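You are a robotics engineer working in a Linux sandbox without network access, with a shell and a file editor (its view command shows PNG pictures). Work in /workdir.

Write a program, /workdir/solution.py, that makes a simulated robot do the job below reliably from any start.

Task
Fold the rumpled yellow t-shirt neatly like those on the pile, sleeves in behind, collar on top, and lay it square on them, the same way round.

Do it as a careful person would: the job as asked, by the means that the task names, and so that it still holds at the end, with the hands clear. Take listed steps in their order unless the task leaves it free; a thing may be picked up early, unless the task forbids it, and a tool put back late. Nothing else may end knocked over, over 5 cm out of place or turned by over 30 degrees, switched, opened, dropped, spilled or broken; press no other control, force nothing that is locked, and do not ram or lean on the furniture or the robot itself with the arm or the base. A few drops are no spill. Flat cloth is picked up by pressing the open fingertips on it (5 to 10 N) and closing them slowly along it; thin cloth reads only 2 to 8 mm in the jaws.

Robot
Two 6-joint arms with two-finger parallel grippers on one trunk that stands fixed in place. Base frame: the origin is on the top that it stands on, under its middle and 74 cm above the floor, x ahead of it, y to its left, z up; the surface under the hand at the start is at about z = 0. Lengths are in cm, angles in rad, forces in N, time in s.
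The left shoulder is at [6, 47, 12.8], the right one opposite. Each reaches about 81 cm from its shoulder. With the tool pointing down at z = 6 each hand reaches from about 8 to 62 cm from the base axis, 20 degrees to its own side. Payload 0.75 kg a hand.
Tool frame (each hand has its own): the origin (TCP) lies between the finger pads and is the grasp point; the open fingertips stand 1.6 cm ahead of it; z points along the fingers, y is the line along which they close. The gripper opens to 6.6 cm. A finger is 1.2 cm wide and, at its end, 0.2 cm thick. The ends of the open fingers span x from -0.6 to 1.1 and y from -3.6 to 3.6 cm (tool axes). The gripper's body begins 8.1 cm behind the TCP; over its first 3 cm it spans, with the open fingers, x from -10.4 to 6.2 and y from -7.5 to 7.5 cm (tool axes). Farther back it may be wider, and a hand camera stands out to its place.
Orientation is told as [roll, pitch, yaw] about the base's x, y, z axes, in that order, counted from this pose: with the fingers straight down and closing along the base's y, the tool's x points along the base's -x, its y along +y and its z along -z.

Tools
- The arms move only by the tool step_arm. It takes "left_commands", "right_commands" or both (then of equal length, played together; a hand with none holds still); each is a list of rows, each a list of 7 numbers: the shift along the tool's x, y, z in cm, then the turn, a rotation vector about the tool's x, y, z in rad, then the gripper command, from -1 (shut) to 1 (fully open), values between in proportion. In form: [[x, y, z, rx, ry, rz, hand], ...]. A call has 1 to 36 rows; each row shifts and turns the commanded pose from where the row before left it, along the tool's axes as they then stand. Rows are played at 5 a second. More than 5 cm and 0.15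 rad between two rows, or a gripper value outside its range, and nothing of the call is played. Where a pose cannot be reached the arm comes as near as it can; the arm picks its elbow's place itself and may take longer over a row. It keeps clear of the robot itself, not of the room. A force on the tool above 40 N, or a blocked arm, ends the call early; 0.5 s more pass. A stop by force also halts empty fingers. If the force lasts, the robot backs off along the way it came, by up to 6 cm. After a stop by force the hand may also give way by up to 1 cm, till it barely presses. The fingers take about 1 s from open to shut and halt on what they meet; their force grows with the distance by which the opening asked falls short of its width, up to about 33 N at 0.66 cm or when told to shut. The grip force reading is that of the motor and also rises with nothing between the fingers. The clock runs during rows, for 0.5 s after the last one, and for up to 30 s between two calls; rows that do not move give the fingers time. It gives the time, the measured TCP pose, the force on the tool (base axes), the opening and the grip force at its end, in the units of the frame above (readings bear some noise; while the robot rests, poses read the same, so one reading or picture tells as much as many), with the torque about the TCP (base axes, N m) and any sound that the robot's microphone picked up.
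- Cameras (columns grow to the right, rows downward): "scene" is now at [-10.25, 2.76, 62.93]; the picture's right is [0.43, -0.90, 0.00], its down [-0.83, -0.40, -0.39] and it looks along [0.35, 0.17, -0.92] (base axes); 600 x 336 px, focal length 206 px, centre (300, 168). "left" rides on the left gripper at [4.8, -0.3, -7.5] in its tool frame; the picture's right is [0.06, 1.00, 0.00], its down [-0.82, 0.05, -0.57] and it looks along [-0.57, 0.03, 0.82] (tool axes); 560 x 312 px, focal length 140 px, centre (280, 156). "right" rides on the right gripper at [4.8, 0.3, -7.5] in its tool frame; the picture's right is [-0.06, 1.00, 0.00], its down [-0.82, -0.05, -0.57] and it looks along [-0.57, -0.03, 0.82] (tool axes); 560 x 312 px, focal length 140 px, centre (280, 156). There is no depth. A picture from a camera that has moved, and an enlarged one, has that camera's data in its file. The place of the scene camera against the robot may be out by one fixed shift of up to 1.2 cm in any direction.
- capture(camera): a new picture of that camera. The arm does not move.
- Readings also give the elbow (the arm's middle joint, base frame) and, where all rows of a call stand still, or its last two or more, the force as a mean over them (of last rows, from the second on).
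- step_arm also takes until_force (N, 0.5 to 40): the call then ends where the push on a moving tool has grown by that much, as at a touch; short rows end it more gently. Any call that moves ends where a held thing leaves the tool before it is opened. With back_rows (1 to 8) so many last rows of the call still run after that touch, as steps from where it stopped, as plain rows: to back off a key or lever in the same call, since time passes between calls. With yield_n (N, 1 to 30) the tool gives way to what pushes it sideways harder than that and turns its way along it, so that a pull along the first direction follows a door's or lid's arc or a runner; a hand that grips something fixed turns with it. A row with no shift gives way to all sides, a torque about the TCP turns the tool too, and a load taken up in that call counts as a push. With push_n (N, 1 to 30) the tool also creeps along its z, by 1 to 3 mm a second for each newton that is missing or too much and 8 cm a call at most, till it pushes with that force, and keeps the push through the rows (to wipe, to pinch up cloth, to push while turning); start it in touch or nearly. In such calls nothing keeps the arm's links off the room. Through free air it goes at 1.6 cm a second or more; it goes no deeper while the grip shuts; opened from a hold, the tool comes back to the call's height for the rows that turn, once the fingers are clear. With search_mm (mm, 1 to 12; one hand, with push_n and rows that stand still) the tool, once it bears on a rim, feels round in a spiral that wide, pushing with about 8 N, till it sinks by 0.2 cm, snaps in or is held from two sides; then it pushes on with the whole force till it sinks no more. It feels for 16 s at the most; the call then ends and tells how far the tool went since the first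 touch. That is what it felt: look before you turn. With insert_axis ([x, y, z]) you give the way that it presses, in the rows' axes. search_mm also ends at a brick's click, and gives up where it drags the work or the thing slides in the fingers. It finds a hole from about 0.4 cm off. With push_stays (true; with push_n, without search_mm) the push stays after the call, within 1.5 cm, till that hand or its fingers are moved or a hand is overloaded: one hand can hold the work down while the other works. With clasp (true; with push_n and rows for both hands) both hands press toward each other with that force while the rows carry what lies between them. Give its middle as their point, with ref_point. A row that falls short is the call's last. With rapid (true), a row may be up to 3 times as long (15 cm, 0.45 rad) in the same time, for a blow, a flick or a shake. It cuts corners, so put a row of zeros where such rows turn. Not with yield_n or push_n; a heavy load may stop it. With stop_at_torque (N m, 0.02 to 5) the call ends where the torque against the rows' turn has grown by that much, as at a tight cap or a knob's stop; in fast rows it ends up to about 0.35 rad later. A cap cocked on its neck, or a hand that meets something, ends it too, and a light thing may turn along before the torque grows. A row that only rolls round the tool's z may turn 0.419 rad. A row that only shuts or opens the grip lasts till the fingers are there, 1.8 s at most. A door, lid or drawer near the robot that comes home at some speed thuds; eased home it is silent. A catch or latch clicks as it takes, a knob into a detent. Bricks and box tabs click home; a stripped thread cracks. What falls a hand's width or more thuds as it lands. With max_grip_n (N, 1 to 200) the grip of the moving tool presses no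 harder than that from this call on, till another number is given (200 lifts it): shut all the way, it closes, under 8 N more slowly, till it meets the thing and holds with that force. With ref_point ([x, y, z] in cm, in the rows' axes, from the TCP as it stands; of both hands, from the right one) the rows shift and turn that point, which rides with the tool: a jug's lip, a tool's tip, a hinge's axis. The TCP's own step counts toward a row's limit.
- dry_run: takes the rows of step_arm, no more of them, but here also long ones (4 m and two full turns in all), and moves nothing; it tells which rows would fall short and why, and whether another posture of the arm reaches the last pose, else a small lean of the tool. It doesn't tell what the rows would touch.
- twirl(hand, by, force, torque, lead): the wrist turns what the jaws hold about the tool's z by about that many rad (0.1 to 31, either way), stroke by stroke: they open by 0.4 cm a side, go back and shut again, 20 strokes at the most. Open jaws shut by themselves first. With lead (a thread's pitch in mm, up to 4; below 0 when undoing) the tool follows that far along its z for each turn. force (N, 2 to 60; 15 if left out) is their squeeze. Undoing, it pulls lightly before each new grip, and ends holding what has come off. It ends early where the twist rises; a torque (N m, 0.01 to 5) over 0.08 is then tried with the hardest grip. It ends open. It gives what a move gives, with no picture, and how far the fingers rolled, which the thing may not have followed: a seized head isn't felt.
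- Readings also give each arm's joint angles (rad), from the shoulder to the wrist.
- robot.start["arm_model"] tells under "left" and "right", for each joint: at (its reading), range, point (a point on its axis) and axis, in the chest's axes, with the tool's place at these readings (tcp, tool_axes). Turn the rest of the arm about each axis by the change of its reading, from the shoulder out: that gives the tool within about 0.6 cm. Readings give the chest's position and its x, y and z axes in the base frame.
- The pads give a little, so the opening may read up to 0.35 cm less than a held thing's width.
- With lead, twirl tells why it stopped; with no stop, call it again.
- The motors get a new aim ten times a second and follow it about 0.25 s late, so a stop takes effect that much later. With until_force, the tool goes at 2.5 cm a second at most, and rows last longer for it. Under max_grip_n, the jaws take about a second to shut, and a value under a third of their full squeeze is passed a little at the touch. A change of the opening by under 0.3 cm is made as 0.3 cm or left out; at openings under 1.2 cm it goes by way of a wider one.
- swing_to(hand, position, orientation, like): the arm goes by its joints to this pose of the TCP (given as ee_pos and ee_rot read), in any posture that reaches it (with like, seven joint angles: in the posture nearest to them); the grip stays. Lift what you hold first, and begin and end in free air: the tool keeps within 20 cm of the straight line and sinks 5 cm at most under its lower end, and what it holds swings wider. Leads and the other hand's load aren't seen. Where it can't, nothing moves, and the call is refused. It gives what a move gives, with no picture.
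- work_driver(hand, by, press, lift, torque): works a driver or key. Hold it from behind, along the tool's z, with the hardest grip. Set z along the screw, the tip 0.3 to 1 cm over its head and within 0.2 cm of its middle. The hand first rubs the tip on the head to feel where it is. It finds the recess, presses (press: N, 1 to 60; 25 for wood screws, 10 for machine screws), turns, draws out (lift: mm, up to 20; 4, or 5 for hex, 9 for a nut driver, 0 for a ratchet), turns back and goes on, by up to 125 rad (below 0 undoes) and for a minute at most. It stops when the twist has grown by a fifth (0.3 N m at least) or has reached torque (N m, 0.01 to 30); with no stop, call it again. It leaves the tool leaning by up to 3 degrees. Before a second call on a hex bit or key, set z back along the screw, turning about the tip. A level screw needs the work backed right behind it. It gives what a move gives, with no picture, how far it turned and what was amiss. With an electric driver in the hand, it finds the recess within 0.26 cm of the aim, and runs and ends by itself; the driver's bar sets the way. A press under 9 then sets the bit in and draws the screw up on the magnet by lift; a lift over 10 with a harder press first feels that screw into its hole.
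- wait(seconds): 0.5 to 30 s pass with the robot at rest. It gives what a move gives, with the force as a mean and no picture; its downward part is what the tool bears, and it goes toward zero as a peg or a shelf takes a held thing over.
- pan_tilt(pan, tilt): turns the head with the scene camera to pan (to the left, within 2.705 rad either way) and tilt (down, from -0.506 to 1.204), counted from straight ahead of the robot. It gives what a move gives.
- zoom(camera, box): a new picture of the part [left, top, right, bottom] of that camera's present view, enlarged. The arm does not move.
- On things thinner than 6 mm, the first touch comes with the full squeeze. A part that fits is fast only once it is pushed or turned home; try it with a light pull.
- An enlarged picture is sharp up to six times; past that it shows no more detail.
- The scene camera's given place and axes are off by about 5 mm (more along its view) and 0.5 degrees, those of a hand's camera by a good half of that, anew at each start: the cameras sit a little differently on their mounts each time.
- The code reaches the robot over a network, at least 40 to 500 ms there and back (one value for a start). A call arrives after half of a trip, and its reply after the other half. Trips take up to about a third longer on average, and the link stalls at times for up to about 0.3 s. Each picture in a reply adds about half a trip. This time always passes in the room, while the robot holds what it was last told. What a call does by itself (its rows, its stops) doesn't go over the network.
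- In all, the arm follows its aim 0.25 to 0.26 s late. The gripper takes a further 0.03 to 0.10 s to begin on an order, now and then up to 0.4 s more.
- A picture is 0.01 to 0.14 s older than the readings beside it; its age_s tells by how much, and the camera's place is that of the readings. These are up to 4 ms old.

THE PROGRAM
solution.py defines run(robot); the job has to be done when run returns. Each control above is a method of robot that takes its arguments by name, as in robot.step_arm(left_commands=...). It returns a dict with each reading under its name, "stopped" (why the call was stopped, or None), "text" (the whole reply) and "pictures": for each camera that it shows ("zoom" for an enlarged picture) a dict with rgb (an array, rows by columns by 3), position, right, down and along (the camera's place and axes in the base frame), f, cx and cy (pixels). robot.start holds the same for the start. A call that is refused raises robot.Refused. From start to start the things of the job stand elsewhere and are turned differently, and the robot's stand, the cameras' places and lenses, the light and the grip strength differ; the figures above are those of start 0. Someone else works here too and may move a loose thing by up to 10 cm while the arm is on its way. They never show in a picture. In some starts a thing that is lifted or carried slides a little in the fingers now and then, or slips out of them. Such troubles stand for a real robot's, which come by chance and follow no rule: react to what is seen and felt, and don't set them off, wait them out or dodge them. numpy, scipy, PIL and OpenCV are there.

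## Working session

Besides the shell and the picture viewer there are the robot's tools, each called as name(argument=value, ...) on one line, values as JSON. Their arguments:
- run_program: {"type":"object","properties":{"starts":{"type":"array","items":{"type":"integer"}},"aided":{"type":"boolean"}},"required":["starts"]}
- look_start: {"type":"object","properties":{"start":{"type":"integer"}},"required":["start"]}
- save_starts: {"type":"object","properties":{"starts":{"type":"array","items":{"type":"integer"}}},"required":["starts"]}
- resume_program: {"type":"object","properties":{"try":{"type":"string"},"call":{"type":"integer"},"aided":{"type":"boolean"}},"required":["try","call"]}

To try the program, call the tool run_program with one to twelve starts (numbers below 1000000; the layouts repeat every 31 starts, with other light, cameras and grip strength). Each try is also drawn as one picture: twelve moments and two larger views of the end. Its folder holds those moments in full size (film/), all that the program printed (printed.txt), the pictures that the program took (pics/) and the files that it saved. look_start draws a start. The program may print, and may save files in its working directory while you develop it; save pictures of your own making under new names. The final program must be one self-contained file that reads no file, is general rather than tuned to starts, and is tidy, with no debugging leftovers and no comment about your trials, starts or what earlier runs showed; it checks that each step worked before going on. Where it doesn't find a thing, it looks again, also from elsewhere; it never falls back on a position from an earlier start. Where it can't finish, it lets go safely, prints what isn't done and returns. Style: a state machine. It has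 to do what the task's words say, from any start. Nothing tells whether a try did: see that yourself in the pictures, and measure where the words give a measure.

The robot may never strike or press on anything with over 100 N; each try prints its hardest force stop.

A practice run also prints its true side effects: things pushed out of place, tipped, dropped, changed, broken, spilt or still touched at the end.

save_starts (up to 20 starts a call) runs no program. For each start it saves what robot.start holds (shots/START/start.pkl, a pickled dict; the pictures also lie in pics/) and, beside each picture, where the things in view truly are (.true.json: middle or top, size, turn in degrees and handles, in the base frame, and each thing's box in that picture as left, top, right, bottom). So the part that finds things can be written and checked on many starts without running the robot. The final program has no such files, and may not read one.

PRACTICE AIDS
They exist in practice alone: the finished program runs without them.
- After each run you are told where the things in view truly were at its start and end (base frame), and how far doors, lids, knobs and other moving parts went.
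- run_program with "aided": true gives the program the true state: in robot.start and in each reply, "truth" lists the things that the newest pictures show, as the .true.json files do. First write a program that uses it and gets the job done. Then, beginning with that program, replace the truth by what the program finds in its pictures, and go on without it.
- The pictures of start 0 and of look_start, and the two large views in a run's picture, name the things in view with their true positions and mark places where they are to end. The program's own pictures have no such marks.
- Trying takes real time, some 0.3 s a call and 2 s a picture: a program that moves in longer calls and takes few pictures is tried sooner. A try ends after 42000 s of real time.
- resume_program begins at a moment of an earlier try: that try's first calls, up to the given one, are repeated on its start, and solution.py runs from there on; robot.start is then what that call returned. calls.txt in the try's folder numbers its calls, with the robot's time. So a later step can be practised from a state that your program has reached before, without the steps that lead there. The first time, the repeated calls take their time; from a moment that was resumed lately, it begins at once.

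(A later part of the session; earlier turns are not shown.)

```bash
cd /workdir; wc -l src/*.py dev/*.py
```

```text
   172 src/a_geometry.py
   147 src/b_motion.py
   116 src/c_vision.py
   136 src/d_pattern.py
   275 src/e_room.py
   211 src/f_plan.py
   202 src/g_hands.py
   249 src/h_survey.py
   577 src/i_job.py
    12 dev/brief.py
     7 dev/build.py
  2329 dev/devsol.py
    17 dev/draw.py
     6 dev/ed.py
   202 dev/exp7.py
   188 dev/exp8.py
   188 dev/exp9.py
    37 dev/fake.py
    17 dev/fk.py
   179 dev/layer.py
    47 dev/layouts.py
   122 dev/lib.py
    17 dev/looks.py
    22 dev/mkset.py
    17 dev/mont.py
     5 dev/piles.py
    61 dev/puppet.py
     9 dev/rect.py
    11 dev/sheet.py
  2085 dev/sol.py
    32 dev/spy.py
    18 dev/t_cal.py
    30 dev/t_collar.py
    20 dev/t_edge.py
     8 dev/t_fit.py
    22 dev/t_floor.py
    10 dev/t_show.py
    14 dev/t_tab.py
    26 dev/tipcal.py
     4 dev/variants.py
  7847 total
```

```bash
cd /workdir; cat src/i_job.py
```

```text
# ---------------------------------------------------------------- the job

class State(enum.Enum):
    CALIBRATE = "calibrate"
    ASSESS = "assess"
    SHAKE_OUT = "shake_out"
    LAY_BY_SHOULDERS = "lay_by_shoulders"
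    LAY_BY_HEM = "lay_by_hem"
    FOLD_SIDES = "fold_sides"
    FOLD_FIRST_SIDE = "fold_first_side"
    FOLD_SECOND_SIDE = "fold_second_side"
    FOLD_IN_HALF = "fold_in_half"
    SHIFT_PACKET = "shift_packet"
    LAY_ON_PILE = "lay_on_pile"
    CHECK_PILE = "check_pile"
    TAKE_OFF_PILE = "take_off_pile"
    RECOVER = "recover"
    DONE = "done"
    GIVE_UP = "give_up"


class Job:
    """The state machine: each state is a method that returns the next one."""

    TIME_LIMIT, LAST_RESTART, MOST_SETBACKS, MOST_REFOLDS, WORST_PLAN = 900.0, 560.0, 12, 3, 80.0
    HEAD_POSES = ((Eyes.PAN, Eyes.TILT), (0.6, 1.15), (-0.6, 1.15), (0.0, 0.85))
    THICKNESS = {State.FOLD_SIDES: 0.8, State.FOLD_SECOND_SIDE: 0.8, State.FOLD_IN_HALF: 1.4}
    SHAKING = (State.SHAKE_OUT, State.TAKE_OFF_PILE)
    FOLDING = (State.FOLD_SECOND_SIDE, State.FOLD_IN_HALF, State.SHIFT_PACKET, State.LAY_ON_PILE)
    FOLD_OPENING, STRETCH, SLACK = 4.4, 1.1, 0.2
    FIRST_MARGINS, SECOND_MARGINS, HEM_RISE = (-0.1, -1.0), (0.2, -0.4), (0.87, 0.72)
    RELEASE, SWEEP = 1.5, 3.0
    HALF_OPENING, HALF_INSET, HALF_SURPLUS = 5.0, 2.0, 0.9
    FOLD_BIGHT, LENIENCE = 3.3, 1.0
    SPREAD, DROOP, LANDINGS = 0.8, 0.65, ((0.0, 1.0, 0.0), (4.0, 0.8, 0.0), (10.0, 0.8, 1.0), (20.0, 0.65, 1.3))
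    TOP_HEIGHT, TOP_PRINT = Pile.HEIGHT + 2.6, np.array([0.0, -3.0])

    def __init__(self, robot):
        self.robot = robot
        self.arms = Arms(robot)
        self.hands = Hands(self.arms)
        self.eyes = Eyes(robot)
        self.survey = self.sight = None
        self.collar = self.hem = self.trunk = self.laid_in = None
        self.folded, self.sides_to_fold = (), ()
        self.last_move = None
        self.shakes = self.lays = self.refolds = self.scoops = self.setbacks = 0

    def run(self, state=State.CALIBRATE):
        while state not in (State.DONE, State.GIVE_UP):
            try:
                state = getattr(self, state.value)()
            except (Setback, self.robot.Refused) as setback:
                print(f"{state.value}: {setback}")
                state = self._after(setback, state)
        getattr(self, state.value)()

    def _after(self, setback, state):
        """A shirt that lies out of the hands' reach is laid elsewhere; after other setbacks they are freed first."""
        self.setbacks += 1
        if self.setbacks > self.MOST_SETBACKS:
            return State.GIVE_UP
        if not isinstance(setback, OutOfReach) or state in self.SHAKING or any(map(self.arms.holds_cloth, SIDES)):
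            return State.RECOVER
        self.sides_to_fold = (1, -1)
        return self._fold() if state in self.FOLDING[:2] or state is State.LAY_ON_PILE and DIRECT else State.SHAKE_OUT

    def _fold(self):
        return State.FOLD_SIDES if FAN else State.FOLD_FIRST_SIDE

    # ---- looking

    def calibrate(self):
        """Finds how the scene camera sits by looking at the shut fingertips."""
        eyes, sightings = self.eyes, []
        eyes.turn_head()
        self.hands.go(Hands.REST, dict.fromkeys(SIDES, 0.0))
        backdrop = eyes.capture()
        for x, y, tilt in ((18, 28, 0.6), (45, 25, 0.1)):
            self.hands.go({side: outward(side, (x, y * SIGN[side], 11), tilt) for side in SIDES})
            for side in SIDES:
                tip, axes = self.arms.pose(side)
                picture = eyes.enlarge(tip, 7)
                pixel = fingertip_pixel(View(picture), backdrop, tip, axes)
                if pixel is not None:
                    sightings.append((picture, tip, pixel))
        if len(sightings) > 1:
            eyes.correction = camera_correction(sightings)[0]
        eyes.calibrated = True
        return State.ASSESS

    def look(self, height):
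        """Finds the pile, the table and the shirt, turning the head elsewhere for what does not show."""
        eyes = self.eyes
        self.hands.park()
        self.sight = None
        for index, head in enumerate(self.HEAD_POSES):
            if index:
                eyes.turn_head(*head)
            eyes.capture()
            eyes.find_pile()
            if eyes.pile is not None:
                if self.survey is None or eyes.pile.shift_from(self.survey.pile) > 2:
                    eyes.table = Table(eyes.overview)
                    self.survey = Survey(eyes)
                self.sight = eyes.find_shirt(height)
            if self.sight is not None:
                break
        if index:
            eyes.turn_head()
            eyes.capture()
        if eyes.pile is None:
            raise Setback("the pile is nowhere to be seen")

    def assess(self):
        """Looks at how the shirt lies and chooses the next move."""
        self.look(self.THICKNESS.get(self.last_move, CLOTH_HEIGHT))
        if self.sight is None:
            raise Setback("the shirt is nowhere to be seen")
        state = None
        if self.folded:
            state = self._judge_packet() if self.last_move is State.FOLD_IN_HALF else None
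            state = state or self._judge_folds()
        if state is None:
            self.folded = ()
            state = self._judge_spread()
        return State.GIVE_UP if self.arms.reading["time"] > self.TIME_LIMIT and state not in self.FOLDING else state

    def _late(self):
        """Whether there is no time left to begin afresh."""
        return self.arms.reading["time"] > self.LAST_RESTART

    def _judge_spread(self):
        sight, silhouette, former = self.sight, self.sight.silhouette, self.collar
        hems = likely_hems(silhouette)
        self.collar = sight.collar_above_print(10) or sight.neck_opposite(hems)
        if self.collar is not None:
            self.trunk = trunk = sight.trunk(self.collar)
            self.sides_to_fold = [way for way, side in trunk.sides.items() if side.seen]
            faults = [(LENGTH - trunk.length) / 2.4, (2 * HALF_WIDTH - trunk.width(-31)) / 4.2,
                      abs(trunk.frame.local(sight.print_middle)[0]) / 2.0, sight.wrinkles(trunk) / 25]
            faults += [edge.roughness / 0.8 for edge in (trunk.hem, *trunk.sides.values())]
            if trunk.hem.seen and self.sides_to_fold and max(faults) < 1 + 0.4 * max(self.lays - 2, 0):
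                return self._fold()
        elif silhouette.area > 750:
            self.collar = self._find_collar(former)
        if self.collar is not None and silhouette.distance(self.collar.world(lattice((-12.5, 12.5), [-4]))).max() > 2.5:
            self.collar = None
        if self.last_move in (State.LAY_BY_SHOULDERS, State.LAY_BY_HEM):
            expected = self.laid_in.world((0, -LENGTH))
            hems = [(doubt - 5 * (np.linalg.norm(frame.origin - expected) < 9), frame, width) for doubt, frame, width in hems]
        self.hem = min(hems, key=lambda hem: hem[0], default=None)
        hem_shows = self.hem is not None and self.hem[0] < 3.5
        if self.lays >= 5 or not (hem_shows or self.collar is not None):
            return State.SHAKE_OUT
        by_hem = self.collar is None or (self.last_move is State.LAY_BY_SHOULDERS and self.lays >= 2 and hem_shows)
        return State.LAY_BY_HEM if by_hem else State.LAY_BY_SHOULDERS

    def _find_collar(self, former):
        """The collar of a shirt whose print does not show; a poorer likeness will do where the last move should have left it."""
        expected = [] if former is None else [former.origin]
        if self.last_move is State.SHAKE_OUT:
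            expected += [self.laid_in.world(DIAGONAL.local((0, 0)) * (way, 1)) for way in (1, -1)]
        for error, collar in self.sight.collars():
            if error < (0.42 if any(np.linalg.norm(collar.origin - spot) < 8 for spot in expected) else 0.26):
                return collar
        return None

    def _judge_folds(self):
        """The next move for a shirt that has been folded, or None if it has to be spread out again."""
        neck = self.sight.neck(self.laid_in.angle)
        if neck is None:
            return None
        self.trunk = trunk = self.sight.trunk(neck, self.folded)
        open_sides = [way for way in (1, -1) if way not in self.folded]
        if trunk.length < 39 or trunk.hem.roughness > 1.5 or self.refolds >= self.MOST_REFOLDS:
            return None
        rolled = any(trunk.sides[way].roughness > 0.9 or abs(trunk.sides[way].slope) > 0.16 for way in open_sides)
        if rolled and self.refolds:
            return None
        if rolled or self.sight.wrinkles(trunk) > 45 + 15 * self.refolds:
            self.refolds, self.sides_to_fold = self.refolds + 1, self.folded
            return self._fold()
        faults = {way: max(abs(trunk.reach(way, -5) - CREASE) / 2.1, abs(trunk.reach(way, -40) - HEM_CREASE) / 3.0,
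                           trunk.sides[way].bulge / 1.3) for way in self.folded}
        worst = max(faults.values())
        if not open_sides:
            worst = max(worst, abs(trunk.width(-5) - 2 * Pile.HALF_SIZE[0]) / 2.4, (trunk.width(-40) - 2 * CREASE) / 1.5,
                        abs(trunk.reach(1, -5) - trunk.reach(-1, -5)) / 3.8)
        if worst < self.LENIENCE + 0.2 * self.refolds:
            return State.FOLD_SECOND_SIDE if open_sides else State.LAY_ON_PILE if DIRECT else State.FOLD_IN_HALF
        self.refolds += 1
        self.sides_to_fold = open_sides or [min(faults, key=faults.get)]
        return self._fold()

    def _judge_packet(self):
        """The next move if the shirt lies folded in half and fit for the pile, else None."""
        neck = self.sight.neck(self.laid_in.angle)
        if neck is None:
            return None
        self.trunk = trunk = self.sight.trunk(neck, self.folded)
        faults = [abs(trunk.top + trunk.length - 2 * Pile.HALF_SIZE[1]) / 2.6, abs(trunk.hem.slope) / 0.15]
        faults += [abs(trunk.width(v) - 2 * Pile.HALF_SIZE[0]) / 2.4 for v in (-4, -18)]
        faults += [side.bulge / 1.4 for side in trunk.sides.values()]
        if max(faults) > (2 if self._late() else self.LENIENCE) or self.scoops >= 4:
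            return None
        stay, = self.survey.packet(trunk.frame, self._inside_creases(GRIP_FROM_FOLD - trunk.length, 0), np.zeros((1, 2)))
        cramped = min(map(cost_of, self._shifts().values())) < stay
        return State.SHIFT_PACKET if cramped and self.scoops < 3 else State.LAY_ON_PILE

    # ---- spreading the shirt out

    def _cheapest(self, options, kind=Plan):
        """The plan, and what goes with it, of the least awkward option: a cost, the arguments of a plan and more."""
        total, best = math.inf, None
        for cost, arguments, *more in sorted(options, key=cost_of):
            if cost < total:
                plan = kind(self.eyes.pile, *arguments)
                if cost + plan.cost < total and plan.cost < self.WORST_PLAN:
                    total, best = cost + plan.cost, (plan, *more)
        if best is None:
            raise OutOfReach("the hands cannot work there")
        return best

    def shake_out(self):
        """Spreads the shirt out anew, beginning with a corner that stands out."""
        silhouette = self.sight.silhouette
        radii = np.linalg.norm(silhouette.outline - silhouette.centre, axis=1)
        tips = sorted(tips_of(silhouette), key=lambda tip: -np.roll(radii, 20 - tip[0])[:41].mean())
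        if not tips:
            raise Setback("no corner of the shirt shows")
        index, inwards, _ = tips[max(self.shakes - 1, 0) % min(3, len(tips))]
        return self._shake_from([Pinch(silhouette.outline[index] + 2.3 * inwards, heading(inwards) + QUARTER, 0.4, 0.7)])

    def take_off_pile(self):
        """Spreads a shirt that lies badly on the pile out anew, beginning with a shoulder if its print tells where."""
        frame, middle = self.eyes.pile.frame, self.sight.print_middle
        spots = [(0, 0)] if middle is None else [np.clip(frame.local(middle) + (way * 6, 10), -8, 8) for way in (1, -1)]
        return self._shake_from([Pinch(frame.world(spot), frame.angle, Pile.HEIGHT + 1.0, 0.2) for spot in spots])

    def _shake_from(self, corners):
        """Hangs the shirt from one of these corners, takes its lowest corner too and lays it out between the two."""
        self.shakes, self.lays, self.refolds, self.collar, self.folded = self.shakes + 1, 0, 0, None, ()
        first, trail = self._draw_trail(corners)
        self.eyes.capture()
        sight = self.eyes.find_shirt()
        if sight is None:
            raise Setback("the trailing shirt does not show")
        cloth = sight.silhouette.grid.points()[sight.silhouette.mask]
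        tip = cloth[trail.local(cloth)[:, 1].argmin()]
        inwards = unit(cloth[np.linalg.norm(cloth - tip, axis=1) < 4].mean(0) - tip)
        pinch = Pinch(tip + 2.0 * inwards, heading(inwards) + QUARTER, strictness=1)
        span = min(np.linalg.norm(self.arms.place(first) - pinch.point) + 4, 51)
        second, options = OTHER[first], []
        for way in (1, -1):
            spots = across((way * span / 2, 0), first)
            cost, frame = self.survey.diagonal(first, way)
            legs = hang_and_lay({first: self.arms.aim[first][0], second: pinch.point},
                                {side: frame.world(spot) for side, spot in spots.items()}, frame.v, DIAGONAL_SLOPE)
            options.append((cost, ({first: self.arms.aim[first], second: pinch}, legs, 0.3), frame))
        plan, self.laid_in = self._cheapest(options)
        self.hands.pinch({second: plan.starts[second]}, 3.2)
        self.hands.carry(plan.legs[0], 4.0, rest=3)
        self.hands.carry(plan.legs[1], 3.5)
        self.hands.let_go(SIDES)
        return State.ASSESS

    def _draw_trail(self, corners):
        """Lifts the shirt by one of these corners and draws it over the table; tells the hand and where."""
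        options = []
        for side, pinch in itertools.product(SIDES, corners):
            cost, frame = self.survey.trail(side)
            lay = lay_points(frame.origin, frame.v, TRAIL_SLOPE)
            lift = np.array([pinch.point + 14 * UP, at_height((3 * pinch.point + lay[0]) / 4, 38 + pinch.point[2]), lay[0]])
            plan = {side: pinch}, [{side: lift}, {side: lay[1:]}], 0.1
            options.append((cost + 4 * (SIGN[side] * self.eyes.pile.frame.origin[1] > 0), plan, side, frame))
        plan, side, frame = self._cheapest(options)
        self.hands.pinch(plan.starts, 4.0)
        self.last_move = State.SHAKE_OUT
        self.hands.carry(plan.legs[0], 4.5, rest=3)
        self.hands.carry(plan.legs[1], 4.0)
        return side, frame

    def lay_by_shoulders(self):
        """Hangs the shirt from its shoulders and lays it down face up; a shaken-out one may cover its own print."""
        face_up = self.last_move is State.SHAKE_OUT or self.sight.area_of(self.sight.print, self.collar, (0, -14), (8, 9)) > 2
        pinches = []
        for way in (1, -1):
< truncated lines 291-340 >
...de and lays it down to and fro, so that both sides come to lie under it."""
        trunk, options = self.trunk, []
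        for (way, top_hand), (cost, frame) in self.survey.strips.items():
            if way not in self.sides_to_fold:
                continue
            hands, offsets = (top_hand, OTHER[top_hand]), np.array(FAN_PINCHES)
            if way in self.folded:
                offsets = np.minimum(offsets, trunk.reach(way, np.array([-5, -40])) - 1.2)
            else:
                offsets[1] -= np.clip(HALF_WIDTH - trunk.reach(way, -40), 0, 2)
            spots = self._crease_ends(way, *offsets)
            top, hem = (fan_way(*pair) for pair in zip(offsets, (CREASE, HEM_CREASE)))
            span = max(np.linalg.norm(spots[0] - spots[1]), 35.5) + self.STRETCH
            levels = np.sqrt(span ** 2 - ((top - hem) ** 2).sum(-1)) * [[0], [-1]] + TOP_PINCH + self.STRETCH / 2
            lay = {side: at_height(frame.world(np.stack([way * profile[:, 0], level], -1)), profile[:, 1])
                   for side, profile, level in zip(hands, (top, hem), levels)}
            pinches = {side: Pinch(trunk.frame.world(spot), trunk.frame.angle + QUARTER, strictness=8) for side, spot in zip(hands, spots)}
            points = {side: pinch.point for side, pinch in pinches.items()}
            legs = [hang_points(points, {side: lay[side][0] for side in SIDES})]
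            legs += [{side: lay[side][part] for side in SIDES} for part in (slice(1, len(FAN_SLOPE)), slice(len(FAN_SLOPE), None))]
            options.append((cost + pair_cost({side: point[:2] for side, point in points.items()}), (pinches, legs, 3.0), way, frame, hands[1]))
        plan, way, frame, hem_hand = self._cheapest(options)
        self.hands.pinch(plan.starts, self.FOLD_OPENING, [hem_hand])
        self.last_move, self.folded, self.laid_in = State.FOLD_SIDES, (way, -way), frame
        self.hands.carry(plan.legs[0], 3.5, rest=3)
        self.hands.lay(plan.legs[1], 3.0)
        self.hands.lay(plan.legs[2], 2.5)
        self.hands.let_go(SIDES, self.RELEASE, self.SWEEP * way * frame.u)
        return State.ASSESS

    def fold_first_side(self):
        """Hangs the shirt from the crease of one side and lays it down over that side and its sleeve."""
        trunk, options = self.trunk, []
        for (way, top_hand), (cost, frame) in self.survey.strips.items():
            if way not in self.sides_to_fold:
                continue
            if way in self.folded:
                top, hem = self._crease_ends(way, trunk.reach(way, -5) - 1.2, trunk.reach(way, -40) - 1.2)
            else:
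                top, hem = self._crease_ends(way, CREASE + self.FIRST_MARGINS[0], self._hem_crease(way) + self.FIRST_MARGINS[1])
            points = {top_hand: trunk.frame.world(top), OTHER[top_hand]: trunk.frame.world(hem)}
            spots = fold_spots(way, top_hand)
            spots[top_hand][1] += self.STRETCH / 2
            spots[OTHER[top_hand]][1] = spots[top_hand][1] - max(np.linalg.norm(top - hem), 35.5) - self.STRETCH
            pinches = {side: Pinch(point, trunk.frame.angle + QUARTER, strictness=8) for side, point in points.items()}
            legs = hang_and_lay({side: pinch.point for side, pinch in pinches.items()},
                                {side: frame.world(spot) for side, spot in spots.items()}, way * frame.u, FIRST_FOLD_SLOPE)
            options.append((cost + pair_cost(points), (pinches, legs, 3.0), way, frame, OTHER[top_hand]))
        plan, way, frame, hem_hand = self._cheapest(options)
        self.hands.pinch(plan.starts, self.FOLD_OPENING, [hem_hand])
        self.last_move, self.folded, self.laid_in = State.FOLD_FIRST_SIDE, (way,), frame
        self.hands.carry(plan.legs[0], 3.5, rest=3)
        self.hands.lay(plan.legs[1], 2.8)
        self.hands.let_go(SIDES, self.RELEASE, self.SWEEP * way * frame.u)
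        return State.ASSESS

    def fold_second_side(self):
        """Lifts the other crease just so far that its side swings under, and sets it down again."""
        trunk, first = self.trunk, self.folded[0]
        way, frame = -first, self.trunk.frame
        top = (3 * CREASE - trunk.reach(first, -5)) / 2
        ends = self._crease_ends(way, top + self.SECOND_MARGINS[0], self._hem_crease(way) + self.SECOND_MARGINS[1], 2.3)
        shifts = [np.array([-way * self.SLACK, end * 0.4 * self.STRETCH]) for end in (1, -1)]
        options = []
        for spots, shift, scale in zip(both_ways(*ends), both_ways(*shifts), both_ways(1.0, self.HEM_RISE)):
            points = {side: frame.world(spot) for side, spot in spots.items()}
            pinches = {side: Pinch(point, frame.angle + QUARTER, strictness=8) for side, point in points.items()}
            legs = [{side: lay_points(frame.world(spots[side] + shift[side]), way * frame.u, (profile - (0, 1)) * scale[side] + (0, 1))
                     for side in SIDES} for profile in (SECOND_FOLD_RISE, SECOND_FOLD_SLOPE)]
            options.append((pair_cost(points), (pinches, legs, 3.0), min(SIDES, key=lambda side: spots[side][1])))
        plan, hem_hand = self._cheapest(options)
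        self.hands.pinch(plan.starts, self.FOLD_OPENING, [hem_hand])
        self.last_move, self.folded, self.laid_in = State.FOLD_SECOND_SIDE, (first, way), frame
        self.hands.carry(plan.legs[0], 2.8, rest=2)
        self.hands.lay(plan.legs[1], 2.5)
        self.hands.let_go(SIDES, self.RELEASE, self.SWEEP * way * frame.u)
        return State.ASSESS

    def _inside_creases(self, level, inset):
        """Spots so far inside the two creases at this level, shared out between the hands as the pile needs it."""
        return {side: self.trunk.edge_at(way, level) - (way * inset, 0) for side, way in self.survey.edge_of.items()}

    def _abreast(self, frame, half_span, profile):
        """The ways on which the hands, to either side of a frame's middle line, follow a profile to its origin."""
        return {side: lay_points(frame.world((way * half_span, 0)), frame.v, profile) for side, way in self.survey.edge_of.items()}

    def fold_in_half(self):
        """Lifts the strip's middle and draws it over the hem, so that the hem's half rolls under the collar's."""
        frame, spots = self.trunk.frame, self._inside_creases(-self.trunk.length / 2 - self.HALF_SURPLUS, self.HALF_INSET)
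        ends = {side: frame.world(spot + (0.3 * np.sign(spot[0]), -HALF_FOLD_TRAVEL)) for side, spot in spots.items()}
        legs = [{side: lay_points(ends[side], -frame.v, profile) for side in SIDES} for profile in (HALF_FOLD_RISE, HALF_FOLD_SLOPE)]
        pinches = {side: Pinch(frame.world(spot), frame.angle, 0.5, 12) for side, spot in spots.items()}
        plan, = self._cheapest([(0, (pinches, legs, 4.0))])
        self.hands.pinch(plan.starts, self.HALF_OPENING, SIDES)
        self.last_move, self.laid_in, self.scoops = State.FOLD_IN_HALF, frame, 0
        self.hands.carry(plan.legs[0], 2.5)
        self.hands.lay(plan.legs[1], 2.8, exact=2)
        self.hands.let_go(SIDES, self.RELEASE + 0.7, -self.SWEEP * frame.v)
        return State.ASSESS

    def _shifts(self):
        """For each hand, the best shift by which it could draw the folded shirt towards its own side: (cost, shift)."""
        trunk, best = self.trunk, {}
        creases, middles = (self._inside_creases(level, 0) for level in (GRIP_FROM_FOLD - trunk.length, -trunk.length / 2))
        for side, way in self.survey.edge_of.items():
            shifts = np.array([(way * pull, slant * pull) for pull in range(3, 15) for slant in np.linspace(-0.8, 0.8, 9)])
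            costs = 1.5 + 0.1 * np.linalg.norm(shifts, axis=1) + self.survey.packet(trunk.frame, creases, shifts)
            costs += np.max([self.survey.shifted(trunk.frame, share * shifts).room_to_scoop(middles[side]) for share in (0, 0.5, 1)], 0)
            best[side] = costs.min(), shifts[costs.argmin()]
        return best

    def _edge_grips(self, level):
        """Where the hands are to pin the folded shirt as they scoop up its creases at this level."""
        frame = self.trunk.frame
        return {side: Pinch(frame.world(spot), heading(-self.survey.edge_of[side] * frame.u), 0.8)
                for side, spot in self._inside_creases(level, self.hands.SCOOP_DEPTH).items()}

    def shift_packet(self):
        """Draws the folded shirt by one crease to where both hands have room beside it."""
        frame, grips, options = self.trunk.frame, self._edge_grips(-self.trunk.length / 2), []
        for side, (cost, shift) in self._shifts().items():
            start = grips[side].point
            end = start + at_height(frame.world(shift) - frame.origin, 0.0)
            drag = np.array([start + 1.5 * UP, end + 1.5 * UP, end + 0.5 * UP])
            options.append((cost, ({side: grips[side]}, [{side: drag}], self.survey.edge_of), side))
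        plan, side = self._cheapest(options, EdgePlan)
        self.scoops += 1
        if self.hands.scoop(side, *plan.starts[side], 8):
            start, axes = plan.starts[side]
            self.hands.carry({side: [(self.arms.aim[side][0] + point - start, axes) for point, _ in plan.legs[0][side]]}, 2.0)
        self.hands.slide_out([side])
        return State.ASSESS

    def _landings(self, starts, half_span, level):
        """Ways from these points onto the pile: (cost, legs, droop). A short run, or an aim off its middle, spares reach."""
        pile = self.eyes.pile.frame
        far = max(SIDES, key=lambda side: np.linalg.norm(SHOULDER[side][:2] - pile.origin))
        for cost, run, miss in self.LANDINGS:
            aim = pile.moved((0, level) + miss * unit(pile.local(SHOULDER[far])))
            lay = self._abreast(aim, half_span, (STRIP_SLOPE if DIRECT else PACKET_SLOPE) * (run, 1) + (0, Pile.HEIGHT))
            legs = [lift_points(starts, {side: way[0] for side, way in lay.items()}, 4), {side: way[1:] for side, way in lay.items()}]
            yield cost, legs, 0.0 if DIRECT else self.DROOP * run ** 2

    def lay_on_pile(self):
        """Lifts the folded shirt by its creases near the fold and lays it on the pile, collar first."""
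        trunk, edge_of = self.trunk, self.survey.edge_of
        if DIRECT:
            upper = (trunk.top + trunk.length - self.FOLD_BIGHT) / 2
            grip_level, level, slope, lag = trunk.top - upper, 1.15 - upper / 2, STRIP_SLOPE, 0.0
        else:
            grip_level, slope, lag = GRIP_FROM_FOLD - trunk.length, PACKET_SLOPE, -0.012
            level = (trunk.length - trunk.top) / 2 + grip_level
        grips, spots = self._edge_grips(grip_level), self._inside_creases(grip_level, self.hands.SCOOP_DEPTH)
        half_span = abs(spots["left"][0] - spots["right"][0]) / 2 + self.SPREAD
        heights = np.linspace(4, min(slope[0, 1] + Pile.HEIGHT - 2, 28), 3)
        rise = self._abreast(trunk.frame.moved(sum(spots.values()) / 2), half_span, np.stack([lag * heights ** 2, heights], -1))
        landings = self._landings({side: way[-1] for side, way in rise.items()}, half_span, level)
        plan, = self._cheapest([(cost, (grips, [rise, *legs], edge_of, droop)) for cost, legs, droop in landings], EdgePlan)
        for count, side in enumerate(SIDES, 1):
            if not self.hands.scoop(side, *plan.starts[side], 4 if DIRECT else 8):
                self.scoops += 1
                self.hands.slide_out(SIDES[:count])
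                return State.ASSESS
        self.last_move, self.folded = State.LAY_ON_PILE, ()
        self.hands.carry(plan.legs[0], 3.0, rest=2)
        planned_for = self.eyes.pile
        self.eyes.capture()
        self.eyes.find_pile(0.35)
        if self.eyes.pile.shift_from(planned_for) > 2.0:
            landings = self._landings({side: self.arms.aim[side][0] for side in SIDES}, half_span, level)
            plan, = self._cheapest([(cost, (self.arms.aim, legs, edge_of, droop, plan.seats)) for cost, legs, droop in landings], EdgePlan)
        else:
            self.eyes.pile = planned_for
        self.hands.carry(plan.legs[-2], 2.6, rest=3)
        self.hands.lay(plan.legs[-1], 2.6, exact=len(slope) - 1)
        self.hands.settle({side: poses[-1][0] for side, poses in plan.legs[-1].items()})
        self.hands.slide_out(SIDES)
        return State.CHECK_PILE

    def check_pile(self):
        """Looks whether the shirt lies smooth and square on the pile; if not, it is begun afresh while there is time."""
        self.hands.park()
        self.eyes.capture()
        beside = self.eyes.find_shirt()
        if beside is not None and beside.silhouette.area > 200:
            return State.ASSESS
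        self.sight = self.eyes.look_at_pile(self.TOP_HEIGHT)
        if self.sight is None:
            raise Setback("the pile does not show")
        if self.sight.print_middle is not None and max(self._faults_on_pile()) < 1:
            return State.DONE
        return State.GIVE_UP if self._late() else State.TAKE_OFF_PILE

    def _faults_on_pile(self):
        """How far the top shirt is warped, shifted, turned and beyond the pile's edges; 1 is as much as will do."""
        pile, silhouette = self.eyes.pile, self.sight.silhouette
        mark, warp = self.sight.fit_print(pile.frame.angle)
        room = self.eyes.shadow(pile.corners(0.25, self.TOP_HEIGHT - 0.5), silhouette.grid, self.TOP_HEIGHT)
        return [warp / 0.36, *np.abs(pile.frame.local(mark.origin) - self.TOP_PRINT) / (2.0, 2.2),
                abs(mark.angle - pile.frame.angle) / 0.25, room.distance(silhouette.outline).max() / 2.3]

    # ---- ending

    def _free_hands(self):
        """Sets down what hangs from the hands, opens them and takes them to their rest."""
        arms = self.arms
        arms.resync()
        holding = [side for side in SIDES if arms.holds_cloth(side) and arms.place(side)[2] > 17]
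        spot = self.survey.floor.middle if self.survey is not None else None
        keeper = min(holding, key=lambda side: reach_cost(side, spot), default=None)
        for side in sorted(SIDES, key=lambda side: side == keeper):
            if side == keeper:
                with contextlib.suppress(Setback):
                    self.hands.go({side: outward(side, at_height(spot, max(arms.place(side)[2], 30)), 0.5)})
                    arms.move({side: [(at_height(spot, 9), None)]})
                arms.resync()
            self.hands.withdraw(side)

    def recover(self):
        self._free_hands()
        if not self.eyes.calibrated:
            return State.CALIBRATE
        return State.CHECK_PILE if self.last_move is State.LAY_ON_PILE else State.ASSESS

    def done(self):
        print("The shirt lies folded on the pile.")

    def give_up(self):
        try:
            if any(self.arms.holds_cloth(side) for side in SIDES):
                self._free_hands()
        except (Setback, self.robot.Refused) as setback:
            print(f"The hands could not be cleared: {setback}")
        print("Not done: the shirt does not lie neatly folded on the pile.")


def run(robot):
    Job(robot).run()
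```

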